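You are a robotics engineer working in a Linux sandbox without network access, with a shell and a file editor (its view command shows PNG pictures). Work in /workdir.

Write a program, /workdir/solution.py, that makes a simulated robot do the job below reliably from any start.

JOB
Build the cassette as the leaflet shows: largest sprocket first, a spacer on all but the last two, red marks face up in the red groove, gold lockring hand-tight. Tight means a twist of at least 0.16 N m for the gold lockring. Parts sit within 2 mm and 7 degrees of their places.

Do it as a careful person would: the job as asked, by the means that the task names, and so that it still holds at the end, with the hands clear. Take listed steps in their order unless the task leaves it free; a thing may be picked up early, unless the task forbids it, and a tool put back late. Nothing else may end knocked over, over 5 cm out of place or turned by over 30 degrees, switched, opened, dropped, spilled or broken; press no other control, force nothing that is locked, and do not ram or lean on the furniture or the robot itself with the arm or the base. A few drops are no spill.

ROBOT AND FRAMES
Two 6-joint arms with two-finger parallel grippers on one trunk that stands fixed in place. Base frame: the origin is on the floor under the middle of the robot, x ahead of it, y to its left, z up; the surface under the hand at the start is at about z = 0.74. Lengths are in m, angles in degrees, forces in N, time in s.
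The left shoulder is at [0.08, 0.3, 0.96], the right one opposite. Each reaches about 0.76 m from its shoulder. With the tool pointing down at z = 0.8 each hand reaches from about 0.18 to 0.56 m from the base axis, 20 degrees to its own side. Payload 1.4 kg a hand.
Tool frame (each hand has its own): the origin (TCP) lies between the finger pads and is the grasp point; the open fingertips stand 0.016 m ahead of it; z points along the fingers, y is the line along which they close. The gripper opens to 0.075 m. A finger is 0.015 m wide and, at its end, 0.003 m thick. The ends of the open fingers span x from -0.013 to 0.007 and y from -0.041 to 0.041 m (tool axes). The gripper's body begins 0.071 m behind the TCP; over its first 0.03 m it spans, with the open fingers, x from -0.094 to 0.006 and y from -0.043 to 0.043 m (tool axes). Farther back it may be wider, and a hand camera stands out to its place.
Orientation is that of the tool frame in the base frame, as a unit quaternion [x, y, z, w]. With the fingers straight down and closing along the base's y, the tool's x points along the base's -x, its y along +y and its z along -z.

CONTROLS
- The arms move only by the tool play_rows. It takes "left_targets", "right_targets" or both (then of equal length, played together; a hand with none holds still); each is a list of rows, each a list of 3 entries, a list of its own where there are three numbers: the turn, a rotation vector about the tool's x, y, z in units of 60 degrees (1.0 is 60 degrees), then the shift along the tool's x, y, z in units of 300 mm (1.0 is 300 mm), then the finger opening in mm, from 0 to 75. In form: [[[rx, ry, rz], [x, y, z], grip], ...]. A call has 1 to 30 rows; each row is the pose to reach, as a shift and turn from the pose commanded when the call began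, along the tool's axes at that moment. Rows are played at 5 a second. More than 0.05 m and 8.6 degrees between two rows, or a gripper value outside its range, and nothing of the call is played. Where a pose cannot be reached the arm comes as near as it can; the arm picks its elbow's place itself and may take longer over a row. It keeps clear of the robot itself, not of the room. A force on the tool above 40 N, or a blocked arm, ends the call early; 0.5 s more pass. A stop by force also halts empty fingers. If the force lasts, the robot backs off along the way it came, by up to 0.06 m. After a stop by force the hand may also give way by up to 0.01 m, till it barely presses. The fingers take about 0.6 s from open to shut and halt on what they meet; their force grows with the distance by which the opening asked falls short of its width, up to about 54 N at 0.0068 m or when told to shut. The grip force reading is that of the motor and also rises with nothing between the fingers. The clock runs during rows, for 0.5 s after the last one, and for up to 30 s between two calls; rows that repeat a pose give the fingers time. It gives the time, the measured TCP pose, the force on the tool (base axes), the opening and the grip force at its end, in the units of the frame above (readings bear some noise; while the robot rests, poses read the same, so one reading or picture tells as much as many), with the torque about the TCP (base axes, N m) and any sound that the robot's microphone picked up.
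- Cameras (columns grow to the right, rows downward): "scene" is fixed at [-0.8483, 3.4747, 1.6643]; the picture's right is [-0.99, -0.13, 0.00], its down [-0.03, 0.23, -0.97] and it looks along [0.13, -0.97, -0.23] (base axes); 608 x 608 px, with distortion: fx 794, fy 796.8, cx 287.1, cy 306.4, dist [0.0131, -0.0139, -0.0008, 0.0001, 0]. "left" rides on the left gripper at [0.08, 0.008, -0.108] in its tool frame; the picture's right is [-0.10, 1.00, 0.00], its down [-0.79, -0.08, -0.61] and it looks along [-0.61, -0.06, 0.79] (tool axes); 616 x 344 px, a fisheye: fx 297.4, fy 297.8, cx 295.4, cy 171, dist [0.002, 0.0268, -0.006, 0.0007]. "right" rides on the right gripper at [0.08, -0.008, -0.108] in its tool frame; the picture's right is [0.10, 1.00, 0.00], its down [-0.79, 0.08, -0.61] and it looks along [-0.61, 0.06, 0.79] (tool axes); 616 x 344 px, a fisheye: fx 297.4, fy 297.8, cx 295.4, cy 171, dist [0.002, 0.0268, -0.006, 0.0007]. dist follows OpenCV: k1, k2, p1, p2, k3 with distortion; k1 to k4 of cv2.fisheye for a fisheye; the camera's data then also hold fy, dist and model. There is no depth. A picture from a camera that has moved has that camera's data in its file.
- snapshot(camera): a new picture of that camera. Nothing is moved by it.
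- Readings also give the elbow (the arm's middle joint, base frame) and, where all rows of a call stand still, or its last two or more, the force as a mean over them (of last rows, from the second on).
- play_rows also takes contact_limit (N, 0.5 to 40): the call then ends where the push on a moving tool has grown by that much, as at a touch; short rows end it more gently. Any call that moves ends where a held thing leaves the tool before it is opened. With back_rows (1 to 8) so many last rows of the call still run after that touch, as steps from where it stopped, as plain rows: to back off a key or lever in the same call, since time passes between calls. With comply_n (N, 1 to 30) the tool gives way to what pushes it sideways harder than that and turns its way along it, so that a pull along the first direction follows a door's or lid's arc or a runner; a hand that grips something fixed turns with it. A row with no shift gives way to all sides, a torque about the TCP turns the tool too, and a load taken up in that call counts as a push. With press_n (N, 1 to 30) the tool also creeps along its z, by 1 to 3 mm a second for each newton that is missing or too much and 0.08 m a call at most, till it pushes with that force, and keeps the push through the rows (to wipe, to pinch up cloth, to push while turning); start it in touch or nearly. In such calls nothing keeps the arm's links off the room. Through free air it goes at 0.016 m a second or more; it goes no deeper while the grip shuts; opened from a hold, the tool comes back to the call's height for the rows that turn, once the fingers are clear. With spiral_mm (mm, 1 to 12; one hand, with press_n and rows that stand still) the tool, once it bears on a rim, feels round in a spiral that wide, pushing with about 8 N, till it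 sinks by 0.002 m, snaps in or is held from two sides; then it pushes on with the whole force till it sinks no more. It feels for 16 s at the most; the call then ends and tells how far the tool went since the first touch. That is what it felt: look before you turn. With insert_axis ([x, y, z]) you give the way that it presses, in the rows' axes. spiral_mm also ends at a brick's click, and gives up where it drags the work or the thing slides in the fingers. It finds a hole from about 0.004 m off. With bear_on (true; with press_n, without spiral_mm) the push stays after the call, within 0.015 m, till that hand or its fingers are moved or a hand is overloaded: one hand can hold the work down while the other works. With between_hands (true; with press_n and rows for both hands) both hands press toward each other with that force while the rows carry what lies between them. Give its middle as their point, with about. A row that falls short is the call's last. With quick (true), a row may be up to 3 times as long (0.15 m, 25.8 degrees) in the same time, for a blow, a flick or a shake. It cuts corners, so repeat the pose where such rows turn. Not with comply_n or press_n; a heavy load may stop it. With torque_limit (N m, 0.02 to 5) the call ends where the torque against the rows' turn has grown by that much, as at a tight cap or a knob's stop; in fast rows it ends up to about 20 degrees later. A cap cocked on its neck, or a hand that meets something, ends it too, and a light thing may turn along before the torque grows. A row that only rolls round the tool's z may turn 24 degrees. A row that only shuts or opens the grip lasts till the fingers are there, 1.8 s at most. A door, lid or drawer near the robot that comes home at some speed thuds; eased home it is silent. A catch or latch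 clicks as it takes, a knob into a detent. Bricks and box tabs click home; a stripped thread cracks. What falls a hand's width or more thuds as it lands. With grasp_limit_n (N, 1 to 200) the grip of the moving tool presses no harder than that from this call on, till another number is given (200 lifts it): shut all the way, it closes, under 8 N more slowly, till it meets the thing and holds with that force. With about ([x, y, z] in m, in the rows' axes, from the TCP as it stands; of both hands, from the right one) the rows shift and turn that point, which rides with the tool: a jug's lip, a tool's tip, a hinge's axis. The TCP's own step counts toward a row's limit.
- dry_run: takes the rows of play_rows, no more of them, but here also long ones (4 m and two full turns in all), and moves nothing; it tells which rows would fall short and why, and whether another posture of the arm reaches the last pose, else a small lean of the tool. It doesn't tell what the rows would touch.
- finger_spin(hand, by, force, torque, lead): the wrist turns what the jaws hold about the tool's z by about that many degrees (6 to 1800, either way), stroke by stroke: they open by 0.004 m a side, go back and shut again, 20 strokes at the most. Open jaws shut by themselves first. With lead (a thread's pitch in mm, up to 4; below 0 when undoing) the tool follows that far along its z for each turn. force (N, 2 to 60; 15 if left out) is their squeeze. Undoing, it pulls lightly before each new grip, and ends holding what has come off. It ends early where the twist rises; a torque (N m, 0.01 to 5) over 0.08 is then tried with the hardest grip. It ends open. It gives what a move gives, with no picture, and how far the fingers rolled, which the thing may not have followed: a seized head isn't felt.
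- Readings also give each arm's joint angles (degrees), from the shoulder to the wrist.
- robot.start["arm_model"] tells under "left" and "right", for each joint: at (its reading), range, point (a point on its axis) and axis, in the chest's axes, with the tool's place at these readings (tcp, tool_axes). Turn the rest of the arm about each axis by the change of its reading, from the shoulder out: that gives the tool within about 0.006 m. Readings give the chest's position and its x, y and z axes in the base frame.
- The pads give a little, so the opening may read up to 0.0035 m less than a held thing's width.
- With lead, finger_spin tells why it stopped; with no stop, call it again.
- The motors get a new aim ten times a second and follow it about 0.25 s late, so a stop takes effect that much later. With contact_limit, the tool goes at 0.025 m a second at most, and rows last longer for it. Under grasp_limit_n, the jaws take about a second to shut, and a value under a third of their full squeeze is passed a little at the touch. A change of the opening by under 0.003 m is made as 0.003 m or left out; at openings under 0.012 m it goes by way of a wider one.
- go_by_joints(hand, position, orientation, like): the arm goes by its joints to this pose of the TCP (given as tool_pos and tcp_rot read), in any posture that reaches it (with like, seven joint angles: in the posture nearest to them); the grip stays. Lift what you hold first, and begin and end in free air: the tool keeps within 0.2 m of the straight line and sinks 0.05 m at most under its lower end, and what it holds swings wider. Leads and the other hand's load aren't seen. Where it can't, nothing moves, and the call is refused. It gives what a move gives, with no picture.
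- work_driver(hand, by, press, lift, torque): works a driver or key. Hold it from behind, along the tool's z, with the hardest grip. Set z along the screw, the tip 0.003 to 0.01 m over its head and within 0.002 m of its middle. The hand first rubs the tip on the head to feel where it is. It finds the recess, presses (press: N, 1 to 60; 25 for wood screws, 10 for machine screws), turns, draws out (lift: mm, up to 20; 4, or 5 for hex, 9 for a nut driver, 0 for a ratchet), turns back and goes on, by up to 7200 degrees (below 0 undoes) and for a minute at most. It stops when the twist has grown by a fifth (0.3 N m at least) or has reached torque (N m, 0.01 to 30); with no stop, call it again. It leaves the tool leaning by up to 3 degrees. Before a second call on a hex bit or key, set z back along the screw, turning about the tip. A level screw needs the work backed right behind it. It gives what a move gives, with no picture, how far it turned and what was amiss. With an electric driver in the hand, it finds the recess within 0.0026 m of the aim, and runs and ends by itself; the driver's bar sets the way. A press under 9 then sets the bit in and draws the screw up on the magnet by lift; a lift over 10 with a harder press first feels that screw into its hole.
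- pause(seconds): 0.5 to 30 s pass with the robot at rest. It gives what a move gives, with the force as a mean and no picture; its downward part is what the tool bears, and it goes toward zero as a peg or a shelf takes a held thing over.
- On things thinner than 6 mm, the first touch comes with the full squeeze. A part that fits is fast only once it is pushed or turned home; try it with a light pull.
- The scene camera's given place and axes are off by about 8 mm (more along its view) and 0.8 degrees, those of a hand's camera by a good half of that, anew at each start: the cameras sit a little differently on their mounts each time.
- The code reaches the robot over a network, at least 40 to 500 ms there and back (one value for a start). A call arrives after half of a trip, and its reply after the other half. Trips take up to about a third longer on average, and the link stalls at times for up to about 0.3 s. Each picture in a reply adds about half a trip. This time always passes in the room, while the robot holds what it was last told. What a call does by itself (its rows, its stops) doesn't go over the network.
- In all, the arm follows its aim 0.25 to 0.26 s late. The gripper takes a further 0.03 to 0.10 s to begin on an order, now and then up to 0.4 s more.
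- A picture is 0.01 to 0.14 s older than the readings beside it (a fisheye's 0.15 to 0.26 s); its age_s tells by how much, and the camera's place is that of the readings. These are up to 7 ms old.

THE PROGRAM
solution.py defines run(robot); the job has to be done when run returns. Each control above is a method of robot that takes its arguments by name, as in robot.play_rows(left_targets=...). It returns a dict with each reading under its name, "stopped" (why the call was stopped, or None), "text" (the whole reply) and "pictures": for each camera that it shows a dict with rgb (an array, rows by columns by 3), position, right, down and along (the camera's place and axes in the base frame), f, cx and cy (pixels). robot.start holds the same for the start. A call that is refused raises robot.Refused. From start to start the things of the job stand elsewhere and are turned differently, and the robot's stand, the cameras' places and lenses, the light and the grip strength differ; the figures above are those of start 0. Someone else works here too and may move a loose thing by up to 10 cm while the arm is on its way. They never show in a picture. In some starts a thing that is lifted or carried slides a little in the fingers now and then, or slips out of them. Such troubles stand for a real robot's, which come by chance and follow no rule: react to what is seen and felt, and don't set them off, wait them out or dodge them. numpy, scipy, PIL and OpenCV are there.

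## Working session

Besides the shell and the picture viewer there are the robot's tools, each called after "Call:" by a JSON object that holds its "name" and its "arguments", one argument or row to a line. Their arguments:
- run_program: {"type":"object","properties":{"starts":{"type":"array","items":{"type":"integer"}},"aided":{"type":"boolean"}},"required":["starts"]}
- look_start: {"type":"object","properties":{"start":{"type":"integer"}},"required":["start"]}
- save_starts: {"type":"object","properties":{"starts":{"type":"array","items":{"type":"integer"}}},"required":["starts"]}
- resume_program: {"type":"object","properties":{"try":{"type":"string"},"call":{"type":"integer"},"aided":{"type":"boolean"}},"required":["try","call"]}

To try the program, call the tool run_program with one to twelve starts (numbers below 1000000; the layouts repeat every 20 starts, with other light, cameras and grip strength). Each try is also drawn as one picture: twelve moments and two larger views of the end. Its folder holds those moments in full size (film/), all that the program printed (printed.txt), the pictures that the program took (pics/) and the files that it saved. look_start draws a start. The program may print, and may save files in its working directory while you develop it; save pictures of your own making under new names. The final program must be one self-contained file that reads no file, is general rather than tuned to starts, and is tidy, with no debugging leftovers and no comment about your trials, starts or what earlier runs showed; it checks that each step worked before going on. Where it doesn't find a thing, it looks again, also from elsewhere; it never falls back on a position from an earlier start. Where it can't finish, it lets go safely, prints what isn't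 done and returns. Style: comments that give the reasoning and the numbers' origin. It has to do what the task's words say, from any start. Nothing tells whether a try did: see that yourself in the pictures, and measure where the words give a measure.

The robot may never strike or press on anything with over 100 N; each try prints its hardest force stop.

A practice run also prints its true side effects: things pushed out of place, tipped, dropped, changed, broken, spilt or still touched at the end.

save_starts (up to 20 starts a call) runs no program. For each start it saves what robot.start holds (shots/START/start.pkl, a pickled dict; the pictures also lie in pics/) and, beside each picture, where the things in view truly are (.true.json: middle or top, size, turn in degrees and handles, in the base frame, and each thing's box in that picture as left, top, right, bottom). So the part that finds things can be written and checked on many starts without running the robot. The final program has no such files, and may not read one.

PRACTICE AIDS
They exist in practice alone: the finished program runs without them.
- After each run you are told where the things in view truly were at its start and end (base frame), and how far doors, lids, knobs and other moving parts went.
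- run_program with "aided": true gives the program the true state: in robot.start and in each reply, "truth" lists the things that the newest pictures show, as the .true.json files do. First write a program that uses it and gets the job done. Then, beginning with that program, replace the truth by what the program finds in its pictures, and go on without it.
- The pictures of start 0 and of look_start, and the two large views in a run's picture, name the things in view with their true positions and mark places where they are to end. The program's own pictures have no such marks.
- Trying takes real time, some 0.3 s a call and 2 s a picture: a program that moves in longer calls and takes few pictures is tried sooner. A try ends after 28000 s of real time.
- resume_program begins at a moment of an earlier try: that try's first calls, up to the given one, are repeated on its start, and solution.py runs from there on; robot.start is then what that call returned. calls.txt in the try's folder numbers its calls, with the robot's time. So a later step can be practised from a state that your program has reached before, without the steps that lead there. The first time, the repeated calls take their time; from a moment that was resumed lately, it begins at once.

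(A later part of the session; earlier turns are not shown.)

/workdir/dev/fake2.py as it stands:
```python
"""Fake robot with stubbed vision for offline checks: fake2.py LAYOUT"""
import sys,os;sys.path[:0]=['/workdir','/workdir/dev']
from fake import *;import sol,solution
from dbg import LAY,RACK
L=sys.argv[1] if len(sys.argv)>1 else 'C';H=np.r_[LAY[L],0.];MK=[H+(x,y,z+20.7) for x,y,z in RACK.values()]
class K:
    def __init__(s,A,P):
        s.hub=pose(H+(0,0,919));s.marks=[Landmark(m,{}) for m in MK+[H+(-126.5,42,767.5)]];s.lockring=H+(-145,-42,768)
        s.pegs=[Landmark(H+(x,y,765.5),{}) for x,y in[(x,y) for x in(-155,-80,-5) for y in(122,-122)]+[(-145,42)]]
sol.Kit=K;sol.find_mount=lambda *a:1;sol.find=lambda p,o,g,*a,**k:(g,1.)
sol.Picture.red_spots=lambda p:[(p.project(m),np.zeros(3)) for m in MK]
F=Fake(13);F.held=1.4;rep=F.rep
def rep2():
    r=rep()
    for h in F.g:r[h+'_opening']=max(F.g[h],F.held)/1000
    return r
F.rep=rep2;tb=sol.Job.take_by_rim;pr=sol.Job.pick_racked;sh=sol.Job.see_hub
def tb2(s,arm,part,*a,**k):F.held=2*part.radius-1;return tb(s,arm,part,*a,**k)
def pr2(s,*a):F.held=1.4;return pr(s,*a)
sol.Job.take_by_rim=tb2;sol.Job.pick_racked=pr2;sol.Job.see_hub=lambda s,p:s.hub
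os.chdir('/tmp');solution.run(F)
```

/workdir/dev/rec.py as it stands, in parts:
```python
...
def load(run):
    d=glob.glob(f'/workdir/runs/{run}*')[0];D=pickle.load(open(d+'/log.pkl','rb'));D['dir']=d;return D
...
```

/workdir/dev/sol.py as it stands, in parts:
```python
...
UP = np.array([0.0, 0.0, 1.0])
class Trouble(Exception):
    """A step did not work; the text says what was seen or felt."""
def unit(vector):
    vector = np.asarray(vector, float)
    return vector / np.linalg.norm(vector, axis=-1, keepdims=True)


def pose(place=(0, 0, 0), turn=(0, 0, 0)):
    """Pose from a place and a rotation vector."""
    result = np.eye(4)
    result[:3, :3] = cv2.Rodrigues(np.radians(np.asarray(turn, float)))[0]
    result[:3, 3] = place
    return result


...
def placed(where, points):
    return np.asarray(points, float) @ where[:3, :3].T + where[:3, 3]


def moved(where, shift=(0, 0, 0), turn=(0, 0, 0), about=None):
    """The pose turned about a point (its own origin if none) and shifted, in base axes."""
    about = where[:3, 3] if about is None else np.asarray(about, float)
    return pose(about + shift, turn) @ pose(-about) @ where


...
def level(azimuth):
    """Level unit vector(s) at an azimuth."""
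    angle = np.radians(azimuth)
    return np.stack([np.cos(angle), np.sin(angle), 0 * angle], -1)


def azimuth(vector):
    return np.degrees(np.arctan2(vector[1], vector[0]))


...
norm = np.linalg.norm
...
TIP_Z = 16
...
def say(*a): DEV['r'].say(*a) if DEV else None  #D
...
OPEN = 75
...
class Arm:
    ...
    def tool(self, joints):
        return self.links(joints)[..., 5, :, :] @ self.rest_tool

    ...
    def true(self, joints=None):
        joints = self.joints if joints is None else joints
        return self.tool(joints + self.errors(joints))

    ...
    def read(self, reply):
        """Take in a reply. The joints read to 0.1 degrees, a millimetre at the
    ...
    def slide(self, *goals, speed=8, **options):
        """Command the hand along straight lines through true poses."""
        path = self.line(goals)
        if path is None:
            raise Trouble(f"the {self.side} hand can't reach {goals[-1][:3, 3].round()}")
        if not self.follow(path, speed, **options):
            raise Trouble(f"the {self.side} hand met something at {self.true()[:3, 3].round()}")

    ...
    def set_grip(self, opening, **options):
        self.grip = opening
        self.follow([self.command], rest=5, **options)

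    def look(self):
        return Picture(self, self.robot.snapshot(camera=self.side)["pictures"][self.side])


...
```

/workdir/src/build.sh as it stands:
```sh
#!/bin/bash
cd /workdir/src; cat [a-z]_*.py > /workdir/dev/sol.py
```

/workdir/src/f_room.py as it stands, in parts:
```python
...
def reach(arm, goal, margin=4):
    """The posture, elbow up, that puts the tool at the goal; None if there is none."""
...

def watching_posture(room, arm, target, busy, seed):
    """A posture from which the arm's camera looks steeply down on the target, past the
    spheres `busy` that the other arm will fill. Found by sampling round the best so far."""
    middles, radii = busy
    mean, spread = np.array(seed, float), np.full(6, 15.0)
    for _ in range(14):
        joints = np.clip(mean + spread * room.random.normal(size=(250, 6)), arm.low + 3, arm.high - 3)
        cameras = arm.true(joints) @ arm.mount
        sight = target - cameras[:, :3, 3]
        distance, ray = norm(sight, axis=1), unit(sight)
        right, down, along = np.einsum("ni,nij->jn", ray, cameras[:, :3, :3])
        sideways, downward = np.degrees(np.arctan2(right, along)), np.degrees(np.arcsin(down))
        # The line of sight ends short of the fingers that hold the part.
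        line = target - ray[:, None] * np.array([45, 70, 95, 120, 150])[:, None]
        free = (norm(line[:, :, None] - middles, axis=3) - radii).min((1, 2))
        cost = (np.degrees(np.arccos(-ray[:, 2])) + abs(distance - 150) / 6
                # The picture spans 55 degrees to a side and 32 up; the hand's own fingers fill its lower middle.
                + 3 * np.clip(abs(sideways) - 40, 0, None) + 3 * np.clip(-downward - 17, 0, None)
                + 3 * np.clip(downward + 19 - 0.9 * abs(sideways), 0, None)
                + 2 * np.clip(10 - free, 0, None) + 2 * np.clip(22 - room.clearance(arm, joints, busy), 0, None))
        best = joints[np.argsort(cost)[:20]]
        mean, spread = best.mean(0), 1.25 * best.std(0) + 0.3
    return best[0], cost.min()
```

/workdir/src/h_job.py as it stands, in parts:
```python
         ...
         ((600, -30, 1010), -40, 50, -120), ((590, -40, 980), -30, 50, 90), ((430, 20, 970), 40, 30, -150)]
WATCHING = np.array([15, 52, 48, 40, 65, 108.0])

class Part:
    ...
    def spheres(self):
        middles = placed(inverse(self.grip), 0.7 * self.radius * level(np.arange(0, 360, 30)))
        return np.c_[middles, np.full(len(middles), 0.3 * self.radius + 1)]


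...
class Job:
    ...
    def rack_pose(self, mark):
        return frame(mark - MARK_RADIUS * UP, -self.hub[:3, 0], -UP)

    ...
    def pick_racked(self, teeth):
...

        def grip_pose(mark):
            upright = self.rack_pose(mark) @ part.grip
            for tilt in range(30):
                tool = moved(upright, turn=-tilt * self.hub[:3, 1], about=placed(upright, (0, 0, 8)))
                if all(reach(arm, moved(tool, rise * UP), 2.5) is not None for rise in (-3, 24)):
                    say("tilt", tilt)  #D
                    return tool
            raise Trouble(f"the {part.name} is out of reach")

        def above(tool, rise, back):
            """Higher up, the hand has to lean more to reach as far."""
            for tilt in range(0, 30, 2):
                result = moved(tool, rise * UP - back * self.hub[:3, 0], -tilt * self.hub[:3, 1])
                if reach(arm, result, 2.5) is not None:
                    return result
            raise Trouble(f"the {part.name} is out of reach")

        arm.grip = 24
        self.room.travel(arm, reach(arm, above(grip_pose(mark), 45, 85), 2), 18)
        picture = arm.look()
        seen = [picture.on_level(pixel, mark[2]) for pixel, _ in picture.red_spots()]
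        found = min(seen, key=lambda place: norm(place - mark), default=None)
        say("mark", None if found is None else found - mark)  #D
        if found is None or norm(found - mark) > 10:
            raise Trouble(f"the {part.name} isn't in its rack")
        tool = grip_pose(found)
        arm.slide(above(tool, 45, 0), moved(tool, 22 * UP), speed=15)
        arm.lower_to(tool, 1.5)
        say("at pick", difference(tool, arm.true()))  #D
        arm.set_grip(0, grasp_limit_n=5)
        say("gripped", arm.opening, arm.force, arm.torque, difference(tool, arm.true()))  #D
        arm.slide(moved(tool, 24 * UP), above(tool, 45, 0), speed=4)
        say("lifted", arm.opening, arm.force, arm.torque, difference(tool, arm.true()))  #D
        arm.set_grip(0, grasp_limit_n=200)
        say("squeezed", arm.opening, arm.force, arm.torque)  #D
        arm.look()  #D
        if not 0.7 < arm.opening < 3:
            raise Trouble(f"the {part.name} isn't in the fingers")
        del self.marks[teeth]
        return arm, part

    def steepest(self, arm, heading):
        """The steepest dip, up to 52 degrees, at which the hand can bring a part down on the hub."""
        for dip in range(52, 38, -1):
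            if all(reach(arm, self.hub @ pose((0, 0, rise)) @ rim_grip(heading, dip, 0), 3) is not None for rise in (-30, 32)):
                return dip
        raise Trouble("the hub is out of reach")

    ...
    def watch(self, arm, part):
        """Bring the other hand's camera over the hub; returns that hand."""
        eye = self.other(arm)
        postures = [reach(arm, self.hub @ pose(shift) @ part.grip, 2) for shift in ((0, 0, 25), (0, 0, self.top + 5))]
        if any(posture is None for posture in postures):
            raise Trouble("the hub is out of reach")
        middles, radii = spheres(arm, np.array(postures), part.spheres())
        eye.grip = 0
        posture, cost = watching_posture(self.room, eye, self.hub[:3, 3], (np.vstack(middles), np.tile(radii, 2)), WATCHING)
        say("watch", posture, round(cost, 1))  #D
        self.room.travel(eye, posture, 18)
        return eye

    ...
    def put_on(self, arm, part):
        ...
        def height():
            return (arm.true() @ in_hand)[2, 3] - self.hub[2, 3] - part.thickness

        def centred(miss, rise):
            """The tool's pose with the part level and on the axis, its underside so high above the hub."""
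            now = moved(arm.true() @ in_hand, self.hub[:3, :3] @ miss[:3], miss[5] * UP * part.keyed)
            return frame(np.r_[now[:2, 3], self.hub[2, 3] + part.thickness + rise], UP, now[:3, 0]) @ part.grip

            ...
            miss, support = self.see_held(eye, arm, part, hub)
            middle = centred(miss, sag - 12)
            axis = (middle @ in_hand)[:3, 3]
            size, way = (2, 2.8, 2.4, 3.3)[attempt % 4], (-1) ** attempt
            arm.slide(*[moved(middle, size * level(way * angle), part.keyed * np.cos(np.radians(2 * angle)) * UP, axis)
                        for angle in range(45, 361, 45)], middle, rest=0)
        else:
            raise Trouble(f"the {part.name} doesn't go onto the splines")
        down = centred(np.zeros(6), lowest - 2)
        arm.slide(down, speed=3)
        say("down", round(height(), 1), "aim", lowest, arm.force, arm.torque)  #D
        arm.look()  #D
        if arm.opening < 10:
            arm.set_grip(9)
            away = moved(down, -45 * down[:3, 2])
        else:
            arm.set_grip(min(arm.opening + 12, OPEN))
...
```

```bash
cd /workdir && python - <<'E'
p='/workdir/src/f_room.py';s=open(p).read()
s=s.replace("def watching_posture(room, arm, target, busy, seed):","def watching_posture(room, arm, target, holding, busy, seed):")
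s=s.replace('''past the
    spheres `busy` that the other arm will fill. Found by sampling round the best so far."""
    middles, radii = busy''','''past the spheres
    `holding` of the other arm and clear of all those, `busy`, that it will pass through.
    Found by sampling round the best so far."""
    middles, radii = holding''')
s=s.replace("def watching_posture(",'''def leaned(arm, tool, turn, most=30):
    """The pose turned about the fingertips, `turn` at a time, till the arm reaches it."""
    for count in range(most):
        result = moved(tool, turn=count * turn, about=placed(tool, (0, 0, TIP_Z)))
        if reach(arm, result, 2.5) is not None:
            return result
    raise Trouble(f"the {arm.side} hand can't reach {tool[:3, 3].round()}")


def watching_posture(''')
open(p,'w').write(s)
p='/workdir/src/h_job.py';s=open(p).read()
i=s.index("        def grip_pose(mark):");j=s.index("        arm.grip = 24")
s=s[:i]+'''        forward = -self.hub[:3, 1]

        def grip_pose(mark):
            """The hand leans forward where it can't reach so far upright, nor lift the sprocket out."""
            return moved(leaned(arm, moved(self.rack_pose(mark) @ part.grip, 22 * UP), forward), -22 * UP)

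        def above(tool, rise, back):
            return leaned(arm, moved(tool, rise * UP - back * self.hub[:3, 0]), forward)

'''+s[j:]
s=s.replace("arm.slide(above(tool, 45, 0), moved(tool, 22 * UP), speed=15)","say('tilt', np.degrees(np.arccos(-tool[2, 2])).round())  #D\n        arm.slide(above(tool, 45, 0), moved(tool, 18 * UP), speed=15)")
s=s.replace("arm.slide(moved(tool, 24 * UP), above(tool, 45, 0), speed=4)","arm.slide(moved(tool, 22 * UP), above(tool, 45, 0), speed=4)")
i=s.index("        postures = [reach(arm, self.hub @ pose(shift)");j=s.index("        say(\"watch\"")
s=s[:i]+'''        postures = np.array([reach(arm, leaned(arm, self.hub @ pose((0, 0, rise)) @ part.grip, self.hub[:3, 1]), 2)
                             for rise in (2, 25, self.top + 5)])
        middles, radii = spheres(arm, postures, part.spheres())
        eye.grip = 0
        posture, cost = watching_posture(self.room, eye, self.hub[:3, 3], spheres(arm, postures[0]),
                                         (np.vstack(middles), np.tile(radii, 3)), WATCHING)
        sight = (eye.true(posture) @ eye.mount)[:3, 3] - self.hub[:3, 3]  #D
'''+s[j:]
s=s.replace('say("watch", posture, round(cost, 1))','say("watch", posture, round(cost), round(np.degrees(np.arccos(unit(sight)[2]))), round(norm(sight)))')
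i=s.index("        down = centred(np.zeros(6), lowest - 2)");j=s.index("        arm.look()  #D\n        self.top")
s=s[:i]+'''        # Near the shoulder the wrist can't hold the hand level all the way down; the part drops the rest.
        down = next(tool for tool in (centred(np.zeros(6), rise) for rise in np.arange(lowest - 2, 9, 2))
                    if reach(arm, tool, 2) is not None)
        arm.slide(down, speed=3)
        say("down", round(height(), 1), "aim", lowest, arm.force, arm.torque)  #D
        arm.look()  #D
        back = -level(azimuth(down[:3, 2]))
        dip = np.cross(back, UP)
        if arm.opening < 10:
            arm.set_grip(9)
            away = [leaned(arm, moved(down, 26 * back, 6 * dip, placed(down, (0, 0, TIP_Z))), dip)]
            away.append(leaned(arm, moved(away[0], 35 * back + 20 * UP, 10 * dip), dip))
        else:
            arm.set_grip(min(arm.opening + 12, OPEN))
            away = [moved(down, 15 * back + 12 * UP), moved(down, 70 * back + (20 - lowest) * UP)]
        self.room.load[arm.side] = None
        arm.slide(away[0], speed=4)
        arm.slide(away[1], speed=10)
'''+s[j:]
s=s.replace("for dip in range(52, 38, -1):","for dip in range(DIP, 36, -1):").replace("WATCHING =","DIP = int(__import__('os').environ.get('DIP', 45))\nWATCHING =")
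open(p,'w').write(s)
E
src/build.sh; for d in 45 41; do for L in A B C D; do DIP=$d timeout 280 python dev/fake2.py $L | tail -3 | grep -v "^$"; grep "tilt\|watch\|spacer \[" /tmp/log.txt | grep -v SEATED | sed 's/\[[0-9]*\] //; s/watch \[.*\]/w/; s/spacer \[.*\]/sp/' | tr '\n' ' '; echo; done; done
```

```text
calls 347 real 17 cpu 18
tilt 17.0 w 8 5 171 sp 45 -20 w 30 28 163 tilt 12.0 w 8 1 190 sp 45 20 w 28 25 167 tilt 1.0 w 8 3 180 sp 45 -20 w 30 29 158 tilt 0.0 w 6 2 174 sp 45 20 w 26 23 166 tilt 0.0 w 8 2 183 sp 45 -20 w 29 27 163 tilt 0.0 w 5 2 166 sp 45 20 w 28 26 158 tilt 0.0 w 4 2 159 
calls 346 real 17 cpu 18
tilt 0.0 w 5 1 176 sp 45 -20 w 17 12 179 tilt 0.0 w 8 1 184 sp 45 20 w 17 12 178 tilt 0.0 w 9 2 194 sp 45 -20 w 18 11 189 tilt 0.0 w 6 1 180 sp 45 20 w 16 12 176 tilt 0.0 w 6 1 179 sp 45 -20 w 16 10 179 tilt 0.0 w 8 1 194 sp 45 20 w 17 11 185 tilt 0.0 w 3 2 157 
calls 345 real 17 cpu 17
tilt 7.0 w 5 1 177 sp 45 -20 w 16 11 181 tilt 2.0 w 7 0 187 sp 45 20 w 20 16 178 tilt 0.0 w 9 1 202 sp 45 -20 w 17 11 185 tilt 0.0 w 9 1 198 sp 45 20 w 20 16 175 tilt 0.0 w 8 1 190 sp 45 -20 w 17 12 181 tilt 0.0 w 3 1 164 sp 45 20 w 22 18 174 tilt 0.0 w 3 1 145 
calls 346 real 16 cpu 17
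tilt 0.0 w 5 1 174 sp 45 -20 w 17 11 185 tilt 0.0 w 11 4 193 sp 45 20 w 16 11 179 tilt 0.0 w 9 0 203 sp 45 -20 w 17 11 187 tilt 0.0 w 6 1 179 sp 45 20 w 17 12 177 tilt 0.0 w 6 2 169 sp 45 -20 w 16 11 180 tilt 0.0 w 7 1 180 sp 45 20 w 17 12 180 tilt 0.0 w 3 3 151 
calls 348 real 17 cpu 18
tilt 17.0 w 8 5 171 sp 41 -20 w 26 23 168 tilt 12.0 w 8 0 194 sp 41 20 w 22 19 171 tilt 1.0 w 8 3 180 sp 41 -20 w 25 21 173 tilt 0.0 w 8 2 185 sp 41 20 w 21 18 170 tilt 0.0 w 6 2 173 sp 41 -20 w 26 23 165 tilt 0.0 w 5 2 166 sp 41 20 w 24 24 152 tilt 0.0 w 4 2 159 
calls 346 real 17 cpu 17
tilt 0.0 w 5 1 176 sp 41 -20 w 13 8 179 tilt 0.0 w 8 1 184 sp 41 20 w 12 7 179 tilt 0.0 w 8 1 195 sp 41 -20 w 13 7 185 tilt 0.0 w 8 2 181 sp 41 20 w 14 9 176 tilt 0.0 w 7 2 184 sp 41 -20 w 13 7 180 tilt 0.0 w 4 2 162 sp 41 20 w 12 8 179 tilt 0.0 w 5 1 176 
calls 346 real 17 cpu 17
tilt 7.0 w 5 1 177 sp 41 -20 w 13 7 185 tilt 2.0 w 7 0 187 sp 41 20 w 14 9 180 tilt 0.0 w 8 1 189 sp 41 -20 w 13 7 183 tilt 0.0 w 6 1 183 sp 41 20 w 14 9 180 tilt 0.0 w 6 3 166 sp 41 -20 w 12 7 181 tilt 0.0 w 4 2 159 sp 41 20 w 14 10 174 tilt 0.0 w 3 2 156 
calls 347 real 17 cpu 17
tilt 0.0 w 5 1 174 sp 41 -20 w 14 8 186 tilt 0.0 w 8 1 183 sp 41 20 w 12 7 177 tilt 0.0 w 9 2 179 sp 41 -20 w 13 8 180 tilt 0.0 w 5 2 173 sp 41 20 w 14 9 176 tilt 0.0 w 7 3 175 sp 41 -20 w 13 8 179 tilt 0.0 w 6 3 168 sp 41 20 w 13 8 176 tilt 0.0 w 5 2 170 
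```

```bash
cd /workdir && sed -i "s/^DIP = int.*/DIP = 45/" src/h_job.py && src/build.sh
```

```text
(no output)
```

Call:
{"name": "run_program", "arguments": {
  "starts": [20,21,22,23],
  "aided": true
}}

```text
start 20: the program ran to its end; ended at 142 s after 61 calls; force stops 0; side effects: none; picture: runs/015_start20/film.png
truly, at the start (base frame, m): thirty-two-tooth sprocket middle [0.636, 0.265, 0.822], turned -90.0 degrees; cassette spacer middle [0.446, 0.142, 0.763], turned -90.0 degrees; twenty-eight-tooth sprocket middle [0.616, -0.225, 0.814], turned -90.0 degrees; cassette spacer middle [0.521, 0.142, 0.763], turned -90.0 degrees; twenty-four-tooth sprocket middle [0.566, 0.265, 0.806], turned -90.0 degrees; cassette spacer middle [0.596, 0.142, 0.763], turned -90.0 degrees; twenty-one-tooth sprocket middle [0.536, -0.225, 0.8], turned -90.0 degrees; cassette spacer middle [0.446, -0.102, 0.763], turned -90.0 degrees; eighteen-tooth sprocket middle [0.501, 0.264, 0.795], turned -90.0 degrees; cassette spacer middle [0.521, -0.102, 0.763], turned -90.0 degrees; sixteen-tooth sprocket middle [0.461, -0.227, 0.791], turned -90.0 degrees; cassette spacer middle [0.596, -0.102, 0.763], turned -90.0 degrees; fourteen-tooth sprocket middle [0.441, 0.263, 0.787], turned -90.0 degrees; twelve-tooth sprocket middle [0.456, 0.062, 0.764], turned -90.0 degrees; gold lockring middle [0.456, -0.022, 0.764], turned -90.0 degrees; red t-shirt middle [0.558, -0.526, 0.77], its own corners (two of the hem, then the upper outer ends) [[0.651, -0.453, 0.743], [0.514, -0.489, 0.742], [0.518, -0.509, 0.754], [0.641, -0.537, 0.741]], the middle of its top edge [0.498, -0.561, 0.745], 19% lying open
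truly, at the end (base frame, m): thirty-two-tooth sprocket middle [0.635, 0.265, 0.822], turned -90.0 degrees; cassette spacer middle [0.446, 0.142, 0.763], turned -90.0 degrees; twenty-eight-tooth sprocket middle [0.616, -0.225, 0.815], turned -90.0 degrees; cassette spacer middle [0.521, 0.142, 0.763], turned -90.0 degrees; twenty-four-tooth sprocket middle [0.566, 0.265, 0.807], turned -90.0 degrees; cassette spacer middle [0.596, 0.142, 0.763], turned -90.0 degrees; twenty-one-tooth sprocket middle [0.536, -0.225, 0.801], turned -90.0 degrees; cassette spacer middle [0.446, -0.102, 0.763], turned -90.0 degrees; eighteen-tooth sprocket middle [0.501, 0.264, 0.795], turned -90.0 degrees; cassette spacer middle [0.521, -0.102, 0.763], turned -90.0 degrees; sixteen-tooth sprocket middle [0.461, -0.227, 0.791], turned -90.0 degrees; cassette spacer middle [0.596, -0.102, 0.763], turned -90.0 degrees; fourteen-tooth sprocket middle [0.441, 0.263, 0.787], turned -90.0 degrees; twelve-tooth sprocket middle [0.456, 0.062, 0.764], turned -90.0 degrees; gold lockring middle [0.456, -0.022, 0.764], turned -90.0 degrees; hub stand middle [0.601, 0.02, 0.835], turned -90.0 degrees
^^
  File "solution.py", line 6, in job
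    a=J.add_racked(n);rec.freeze(r,J,n)
  File "/workdir/dev/sol.py", line 1222, in add_racked
    arm, part = self.pick_racked(teeth)
                ~~~~~~~~~~~~~~~~^^^^^^^
  File "/workdir/dev/sol.py", line 1071, in pick_racked
    arm.slide(moved(tool, 22 * UP), above(tool, 45, 0), speed=4)
    ~~~~~~~~~^^^^^^^^^^^^^^^^^^^^^^^^^^^^^^^^^^^^^^^^^^^^^^^^^^^
  File "/workdir/dev/sol.py", line 263, in slide
    raise Trouble(f"the {self.side} hand met something at {self.true()[:3, 3].round()}")
sol.Trouble: the left hand met something at [625. 279. 927.]

calls 61 real 126 cpu 8

start 21: the program ran to its end; ended at 391 s after 157 calls; force stops 0; side effects: cs hub is still touched; cs sprocket is still touched; picture: runs/015_start21/film.png
truly, at the start (base frame, m): thirty-two-tooth sprocket middle [0.536, 0.265, 0.822], turned -90.0 degrees; cassette spacer middle [0.346, 0.142, 0.763], turned -90.0 degrees; twenty-eight-tooth sprocket middle [0.516, -0.225, 0.814], turned -90.0 degrees; cassette spacer middle [0.421, 0.142, 0.763], turned -90.0 degrees; twenty-four-tooth sprocket middle [0.466, 0.265, 0.806], turned -90.0 degrees; cassette spacer middle [0.496, 0.142, 0.763], turned -90.0 degrees; twenty-one-tooth sprocket middle [0.436, -0.225, 0.8], turned -90.0 degrees; cassette spacer middle [0.346, -0.102, 0.763], turned -90.0 degrees; eighteen-tooth sprocket middle [0.401, 0.264, 0.795], turned -90.0 degrees; cassette spacer middle [0.421, -0.102, 0.763], turned -90.0 degrees; sixteen-tooth sprocket middle [0.361, -0.227, 0.791], turned -90.0 degrees; cassette spacer middle [0.496, -0.102, 0.763], turned -90.0 degrees; fourteen-tooth sprocket middle [0.341, 0.263, 0.787], turned -90.0 degrees; twelve-tooth sprocket middle [0.356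, 0.062, 0.764], turned -90.0 degrees; gold lockring middle [0.356, -0.022, 0.764], turned -90.0 degrees; red t-shirt middle [0.458, -0.526, 0.77], its own corners (two of the hem, then the upper outer ends) [[0.551, -0.453, 0.743], [0.414, -0.489, 0.742], [0.418, -0.509, 0.754], [0.541, -0.537, 0.741]], the middle of its top edge [0.398, -0.561, 0.745], 19% lying open
truly, at the end (base frame, m): thirty-two-tooth sprocket middle [0.481, 0.027, 0.885], turned 94.0 degrees; cassette spacer middle [0.319, 0.141, 0.763], turned -87.0 degrees; twenty-eight-tooth sprocket middle [0.508, 0.007, 0.923], turned 86.0 degrees; cassette spacer middle [0.394, 0.145, 0.763], turned -87.0 degrees; twenty-four-tooth sprocket middle [0.433, 0.27, 0.806], turned -87.0 degrees; cassette spacer middle [0.514, 0.011, 0.887], turned -96.0 degrees; twenty-one-tooth sprocket middle [0.428, -0.222, 0.801], turned -87.0 degrees; cassette spacer middle [0.332, -0.103, 0.763], turned -87.0 degrees; eighteen-tooth sprocket middle [0.368, 0.265, 0.795], turned -87.0 degrees; cassette spacer middle [0.407, -0.099, 0.763], turned -87.0 degrees; sixteen-tooth sprocket middle [0.353, -0.227, 0.791], turned -87.0 degrees; cassette spacer middle [0.482, -0.095, 0.763], turned -87.0 degrees; fourteen-tooth sprocket middle [0.308, 0.262, 0.787], turned -87.0 degrees; twelve-tooth sprocket middle [0.333, 0.061, 0.764], turned -87.0 degrees; gold lockring middle [0.338, -0.023, 0.764], turned -87.0 degrees; hub stand middle [0.481, 0.027, 0.835], turned -87.0 degrees
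Traceback (most recent call last):
  File "/workdir/dev/rec.py", line 33, in main
    try:fn(rec)
        ~~^^^^^
  File "solution.py", line 6, in job
    a=J.add_racked(n);rec.freeze(r,J,n)
  File "/workdir/dev/sol.py", line 1223, in add_racked
    self.put_on(arm, part)
    ~~~~~~~~~~~^^^^^^^^^^^
  File "/workdir/dev/sol.py", line 1193, in put_on
    raise Trouble(f"the {part.name} doesn't go onto the splines")
sol.Trouble: the 28-tooth sprocket doesn't go onto the splines

calls 157 real 630 cpu 12

start 22: the program ran to its end; ended at 153 s after 64 calls; force stops 0; side effects: none; picture: runs/015_start22/film.png
truly, at the start (base frame, m): thirty-two-tooth sprocket middle [0.586, 0.215, 0.822], turned -90.0 degrees; cassette spacer middle [0.396, 0.092, 0.763], turned -90.0 degrees; twenty-eight-tooth sprocket middle [0.566, -0.275, 0.814], turned -90.0 degrees; cassette spacer middle [0.471, 0.092, 0.763], turned -90.0 degrees; twenty-four-tooth sprocket middle [0.516, 0.215, 0.806], turned -90.0 degrees; cassette spacer middle [0.546, 0.092, 0.763], turned -90.0 degrees; twenty-one-tooth sprocket middle [0.486, -0.275, 0.8], turned -90.0 degrees; cassette spacer middle [0.396, -0.152, 0.763], turned -90.0 degrees; eighteen-tooth sprocket middle [0.451, 0.214, 0.795], turned -90.0 degrees; cassette spacer middle [0.471, -0.152, 0.763], turned -90.0 degrees; sixteen-tooth sprocket middle [0.411, -0.277, 0.791], turned -90.0 degrees; cassette spacer middle [0.546, -0.152, 0.763], turned -90.0 degrees; fourteen-tooth sprocket middle [0.391, 0.213, 0.787], turned -90.0 degrees; twelve-tooth sprocket middle [0.406, 0.012, 0.764], turned -90.0 degrees; gold lockring middle [0.406, -0.072, 0.764], turned -90.0 degrees; red t-shirt middle [0.508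, -0.576, 0.77], its own corners (two of the hem, then the upper outer ends) [[0.601, -0.503, 0.743], [0.464, -0.539, 0.742], [0.468, -0.559, 0.754], [0.591, -0.587, 0.741]], the middle of its top edge [0.448, -0.611, 0.745], 19% lying open
truly, at the end (base frame, m): thirty-two-tooth sprocket middle [0.618, 0.216, 0.766], turned -105.0 degrees; cassette spacer middle [0.396, 0.092, 0.763], turned -90.0 degrees; twenty-eight-tooth sprocket middle [0.566, -0.275, 0.815], turned -90.0 degrees; cassette spacer middle [0.471, 0.092, 0.763], turned -90.0 degrees; twenty-four-tooth sprocket middle [0.516, 0.215, 0.806], turned -90.0 degrees; cassette spacer middle [0.546, 0.092, 0.763], turned -90.0 degrees; twenty-one-tooth sprocket middle [0.486, -0.275, 0.801], turned -90.0 degrees; cassette spacer middle [0.396, -0.152, 0.763], turned -90.0 degrees; eighteen-tooth sprocket middle [0.451, 0.214, 0.795], turned -90.0 degrees; cassette spacer middle [0.471, -0.152, 0.763], turned -90.0 degrees; sixteen-tooth sprocket middle [0.411, -0.277, 0.791], turned -90.0 degrees; cassette spacer middle [0.546, -0.152, 0.763], turned -90.0 degrees; fourteen-tooth sprocket middle [0.391, 0.213, 0.787], turned -90.0 degrees; twelve-tooth sprocket middle [0.406, 0.012, 0.764], turned -90.0 degrees; gold lockring middle [0.406, -0.072, 0.764], turned -90.0 degrees; hub stand middle [0.551, -0.03, 0.835], turned -90.0 degrees
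^^
  File "solution.py", line 6, in job
    a=J.add_racked(n);rec.freeze(r,J,n)
  File "/workdir/dev/sol.py", line 1222, in add_racked
    arm, part = self.pick_racked(teeth)
                ~~~~~~~~~~~~~~~~^^^^^^^
  File "/workdir/dev/sol.py", line 1071, in pick_racked
    arm.slide(moved(tool, 22 * UP), above(tool, 45, 0), speed=4)
    ~~~~~~~~~^^^^^^^^^^^^^^^^^^^^^^^^^^^^^^^^^^^^^^^^^^^^^^^^^^^
  File "/workdir/dev/sol.py", line 263, in slide
    raise Trouble(f"the {self.side} hand met something at {self.true()[:3, 3].round()}")
sol.Trouble: the left hand met something at [591. 203. 929.]

calls 64 real 133 cpu 7

start 23: the program ran to its end; ended at 257 s after 123 calls; force stops 0; side effects: cs spacer is still touched; picture: runs/015_start23/film.png
truly, at the start (base frame, m): thirty-two-tooth sprocket middle [0.536, 0.215, 0.822], turned -90.0 degrees; cassette spacer middle [0.346, 0.092, 0.763], turned -90.0 degrees; twenty-eight-tooth sprocket middle [0.516, -0.275, 0.814], turned -90.0 degrees; cassette spacer middle [0.421, 0.092, 0.763], turned -90.0 degrees; twenty-four-tooth sprocket middle [0.466, 0.215, 0.806], turned -90.0 degrees; cassette spacer middle [0.496, 0.092, 0.763], turned -90.0 degrees; twenty-one-tooth sprocket middle [0.436, -0.275, 0.8], turned -90.0 degrees; cassette spacer middle [0.346, -0.152, 0.763], turned -90.0 degrees; eighteen-tooth sprocket middle [0.401, 0.214, 0.795], turned -90.0 degrees; cassette spacer middle [0.421, -0.152, 0.763], turned -90.0 degrees; sixteen-tooth sprocket middle [0.361, -0.277, 0.791], turned -90.0 degrees; cassette spacer middle [0.496, -0.152, 0.763], turned -90.0 degrees; fourteen-tooth sprocket middle [0.341, 0.213, 0.787], turned -90.0 degrees; twelve-tooth sprocket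 middle [0.356, 0.012, 0.764], turned -90.0 degrees; gold lockring middle [0.356, -0.072, 0.764], turned -90.0 degrees; red t-shirt middle [0.458, -0.576, 0.77], its own corners (two of the hem, then the upper outer ends) [[0.551, -0.503, 0.743], [0.414, -0.539, 0.742], [0.418, -0.559, 0.754], [0.541, -0.587, 0.741]], the middle of its top edge [0.398, -0.611, 0.745], 19% lying open
truly, at the end (base frame, m): thirty-two-tooth sprocket middle [0.491, -0.026, 0.885], turned 92.0 degrees; twenty-eight-tooth sprocket middle [0.512, -0.272, 0.815], turned -88.0 degrees; cassette spacer middle [0.407, 0.094, 0.763], turned -88.0 degrees; twenty-four-tooth sprocket middle [0.449, 0.218, 0.806], turned -88.0 degrees; cassette spacer middle [0.503, -0.034, 0.92], turned -99.0 degrees; twenty-one-tooth sprocket middle [0.432, -0.273, 0.801], turned -88.0 degrees; cassette spacer middle [0.339, -0.152, 0.763], turned -88.0 degrees; eighteen-tooth sprocket middle [0.384, 0.215, 0.795], turned -88.0 degrees; cassette spacer middle [0.414, -0.15, 0.763], turned -88.0 degrees; sixteen-tooth sprocket middle [0.357, -0.276, 0.791], turned -88.0 degrees; cassette spacer middle [0.489, -0.148, 0.763], turned -88.0 degrees; fourteen-tooth sprocket middle [0.324, 0.213, 0.787], turned -89.0 degrees; twelve-tooth sprocket middle [0.344, 0.012, 0.764], turned -88.0 degrees; gold lockring middle [0.347, -0.072, 0.764], turned -88.0 degrees; hub stand middle [0.491, -0.026, 0.835], turned -88.0 degrees; cassette leaflet middle [0.716, -0.03, 0.873], turned -90.0 degrees
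Traceback (most recent call last):
  File "/workdir/dev/rec.py", line 33, in main
    try:fn(rec)
        ~~^^^^^
  File "solution.py", line 7, in job
    if n!=14:J.add_spacer(a);rec.freeze(r,J,f's{n}')
             ~~~~~~~~~~~~^^^
  File "/workdir/dev/sol.py", line 1227, in add_spacer
    self.put_on(arm, self.pick_spacer(arm))
    ~~~~~~~~~~~^^^^^^^^^^^^^^^^^^^^^^^^^^^^
  File "/workdir/dev/sol.py", line 1193, in put_on
    raise Trouble(f"the {part.name} doesn't go onto the splines")
sol.Trouble: the spacer doesn't go onto the splines

calls 123 real 421 cpu 11
```

```bash
cd /workdir && for s in 20 22; do grep -v "^  \|Traceb\|^left_\|^right_\|mount" runs/015_start$s/log.txt | cut -c1-200; done;  for s in 21 23; do grep -v "^  \|Traceb\|^left_\|^right_\|mount" runs/015_start$s/log.txt | cut -c1-170 | head -36; done
```

```text
[54] hub [599.77  30.34 916.46] 0.9175865000143814 8 7 [array([-1.74,  0.23,  0.54,  1.17, -0.43, -0.47]), array([ 0.59,  0.7 , -0.39, -0.22, -0.19,  0.39])]
[54] STATE survey
[56] mark [-1.12  1.64  0.  ]
[56] tilt 15.0
[59] at pick [-0.62  0.23 -0.55 -0.18  0.1   0.06]
[60] gripped 4.0 [-1.   1.3  0.5] [ 0.01  0.1  -0.01] [ 0.82  0.47 -6.94 -0.15  0.31  0.26]
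[61] STOPPED stopped in row 14 (left hand): the held thing left the tool; the commanded pose is now the measured one time: 142.0
sol.Trouble: the left hand met something at [625. 279. 927.]

[54] hub [554.6  -42.95 918.83] -0.9837379626445537 8 7 [array([ 1.25, -0.09, -0.19, -2.22,  0.38,  1.51]), array([-1.73,  0.7 , -0.55,  1.79,  0.42, -2.72])]
[54] STATE survey
[56] mark [-1.45  1.04  0.  ]
[56] tilt 9.0
[62] at pick [ 0.79 -0.06  2.76 -0.07 -0.21  0.17]
[63] gripped 3.3 [0.1 0.5 1.7] [0.02 0.12 0.  ] [ 2.24  0.13 -0.32 -0.12 -0.31  0.3 ]
[64] STOPPED stopped in row 13 (left hand): the held thing left the tool; the commanded pose is now the measured one time: 152.4
sol.Trouble: the left hand met something at [591. 203. 929.]

[54] hub [505.21  40.67 919.99] 1.4571686520127718 8 7 [array([-2.29,  0.04,  0.26,  1.89,  1.8 ,  0.17]), array([ 1.69,  0.94, -1.72, -2.22, -1.25,  0.4 ])]
[54] STATE survey
[56] mark [-2.4  0.5  0. ]
[56] tilt 0.0
[60] at pick [ 0.31 -0.43  0.13 -0.2   0.07  0.06]
[61] gripped 1.6 [-1.3  0.1  1.1] [-0.01 -0.02  0.11] [ 0.23 -0.63  1.6  -0.2  -0.02 -0.07]
[62] lifted 1.6 [-0.3  0.1 -1.5] [-0.01 -0.04  0.04] [ -0.49  -0.17 -42.11  -0.2   -0.11   0.01]
[63] squeezed 1.6 [-1.6  0.3 -1.1] [-0.02 -0.04 -0.01]
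[64] watch [ 22.32  44.1   57.42  41.38  77.96 105.88] 4 0 174
[66] see_hub [ 1.04  0.03  0.94 -0.62  0.23 -0.11] 0.79 1.0 -8.0
[66] yaw 1.170138632565648
[70] hover 1.8085403486406448 3.678884447844439
[71] held [-0.99  2.43 -1.34 -1.63  0.21  0.66] 0.96 kin [ 2.16 -0.97 -2.27  1.25 -0.31 -0.37]
[72] height -11.7 [0.1 0.  0.2]
[73] down -25.5 aim -35.0 [0.8 0.1 0.1] [0.01 0.03 0.04]
[79] SEATED 32-tooth sprocket [-0.17  0.37 -0.95  0.51  0.    0.08] 0.75 [('thirty-two-t', [0.0, 0.0, -34.0], 90.0, 0)]
[79] STATE 32
[79] spacer [  -5.17  122.69 -153.58] 45 -20
[82] peg [ 0.89 -0.8  -0.83  0.06  0.1   0.  ] 0.9166666666666666
[88] at pick [-0.38  0.4  -1.15  0.11  0.19  0.27]
[90] gripped 38.9 [0.  0.7 1.3] [0.05 0.   0.06] [-0.49 -0.5  -0.49 -0.09  0.34  0.28]
[91] lifted 38.9 [  6.2  -3.3 -14.3] [-0.1  -0.08  0.27]
[92] watch [ 19.01  59.4   37.15  61.05  56.72 111.91] 17 13 173
[94] see_hub [-17.4    3.94   1.03  -0.44   0.84   1.01] 0.29 0.97 -5.2
[96] hover 7.705139970475898 -3.3921708738619145
[97] held [-13.02   8.5  -10.76  -0.37   0.05   0.25] 0.45 kin [11.22 -4.39 -0.07  0.51 -0.01 -0.01]
[98] height 1.8 [0.2 0.1 4.5]
[99] held [ 7.01 -1.61 -4.72  1.4   2.1   0.11] 0.26 kin [-2.44 -0.28 -0.01 -0.05 -0.02 -0.  ]
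[100] height 0.3 [-1.6  1.9  0.9]
[101] held [-0.55 -0.89 -3.02  1.19  2.58  0.18] 0.29 kin [-7.57  6.37 -0.17  0.24 -0.4   0.02]
[102] height -9.1 [ 0.5 -0.2 -1.4]
[103] down -28.9 aim -30.700000000000003 [ 0.1  0.1 -1.1] [ 0.02  0.01 -0.03]
[109] SEATED spacer [-3.89 -1.76  1.55  0.85 -1.67  0.  ] 0.33 [('cassette spa', [34.0, -17.0, -32.0], -96.0, 0)]
[109] STATE s32
[111] mark [-8.7   2.09  0.  ]
[111] tilt 0.0
[54] hub [508.31 -22.09 921.54] 1.0865810104829259 7 7 [array([-1.43, -0.2 , -0.15, -0.19, -0.66, -0.79]), array([ 0.52,  0.27, -1.08, -1.39,  0.53,  3.55])]
[54] STATE survey
[56] mark [-1.66  1.07  0.  ]
[56] tilt 0.0
[58] at pick [ 0.12  0.82  0.78 -0.05 -0.17 -0.06]
[59] gripped 1.6 [-0.9  0.2  0.3] [-0.03 -0.04 -0.05] [-1.03  0.89  2.67  0.04 -0.08  0.11]
[60] lifted 1.6 [-0.6 -0.2 -1. ] [ 0.03  0.01 -0.03] [  1.61   0.37 -39.8   -0.28   1.12   0.12]
[61] squeezed 1.6 [-0.6  0.1 -0.9] [-0.01  0.    0.01]
[62] watch [16.37 41.05 61.98 43.3  73.63 95.26] 4 1 170
[64] see_hub [ 0.86 -1.06  0.73 -0.64  0.26  0.17] 0.83 1.0 -7.1
[64] yaw -0.43309420014807415
[68] hover 3.2451671089854246 3.814740874141421
[69] held [ 1.65  3.42 -2.93 -1.87  0.23  1.5 ] 1.0 kin [-0.74 -4.87 -2.06  1.38 -0.47 -1.64]
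[70] height -1.2 [-0.7  0.   0.8]
[71] held [ 0.64  1.52  0.17 -0.29  1.39  0.39] 0.98 kin [-0.56 -4.71 -0.67  1.34 -0.96 -1.65]
[72] height -11.1 [ 1.1  0.4 -0.7]
[73] down -34.9 aim -35.0 [-0.6  1.2  1.4] [-0.04  0.03 -0.05]
[79] SEATED 32-tooth sprocket [-0.03  0.1  -0.78  0.78 -0.73  0.14] 0.7 [('thirty-two-t', [0.0, 0.0, -34.0], 90.0, 0)]
[79] STATE 32
[79] spacer [  -5.1   121.41 -153.69] 45 -20
[82] peg [ 1.11 -1.65  0.67 -0.01  0.03  0.  ] 0.9166666666666666
[85] at pick [ 0.01  0.17 -0.84  0.36 -0.02 -0.05]
[87] gripped 38.800000000000004 [-1.8  1.7  4. ] [-0.05  0.02  0.03] [-0.35 -0.47 -0.75  0.27  0.08 -0.1 ]
[88] lifted 38.4 [ 0.6  0.9 -1.6] [-0.05  0.01  0.06]
[89] watch [ 13.15  53.73  49.6   54.12  52.79 102.44] 17 13 171
[91] see_hub [-9.05  1.16  0.38 -0.11 -0.08  1.38] 0.56 0.94 -5.8
[93] hover 7.155160986693659 -3.7896884063703737
[94] held [-7.57  4.92 -8.96  1.39  0.94 -0.03] 0.47 kin [ 6.79 -3.82 -1.17 -1.16 -0.91  0.  ]
[95] height 3.0 [0.4 0.3 5. ]
[96] held [-6.23  5.55 -6.78  0.95  2.04  0.01] 0.37 kin [ 6.08 -3.76  0.81  0.78  0.18  0.03]
[97] height 3.1 [-1.7  0.4  3.1]
[98] held [-7.03  5.18 -7.38  0.7   1.39 -0.02] 0.39 kin [ 6.16 -4.3   1.32  1.03  0.96  0.01]
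[99] height 3.1 [-2.2  1.2  4. ]
[100] held [-5.83  6.04 -6.66  1.33  1.98  0.04] 0.37 kin [ 5.35 -4.75  0.59  0.5   0.47  0.01]
[101] height 3.0 [-0.9 -0.4  3.9]
[102] held [-5.82  5.89 -6.72  0.91  1.65  0.07] 0.39 kin [ 4.98 -4.97  0.77  0.7   0.63  0.01]
```

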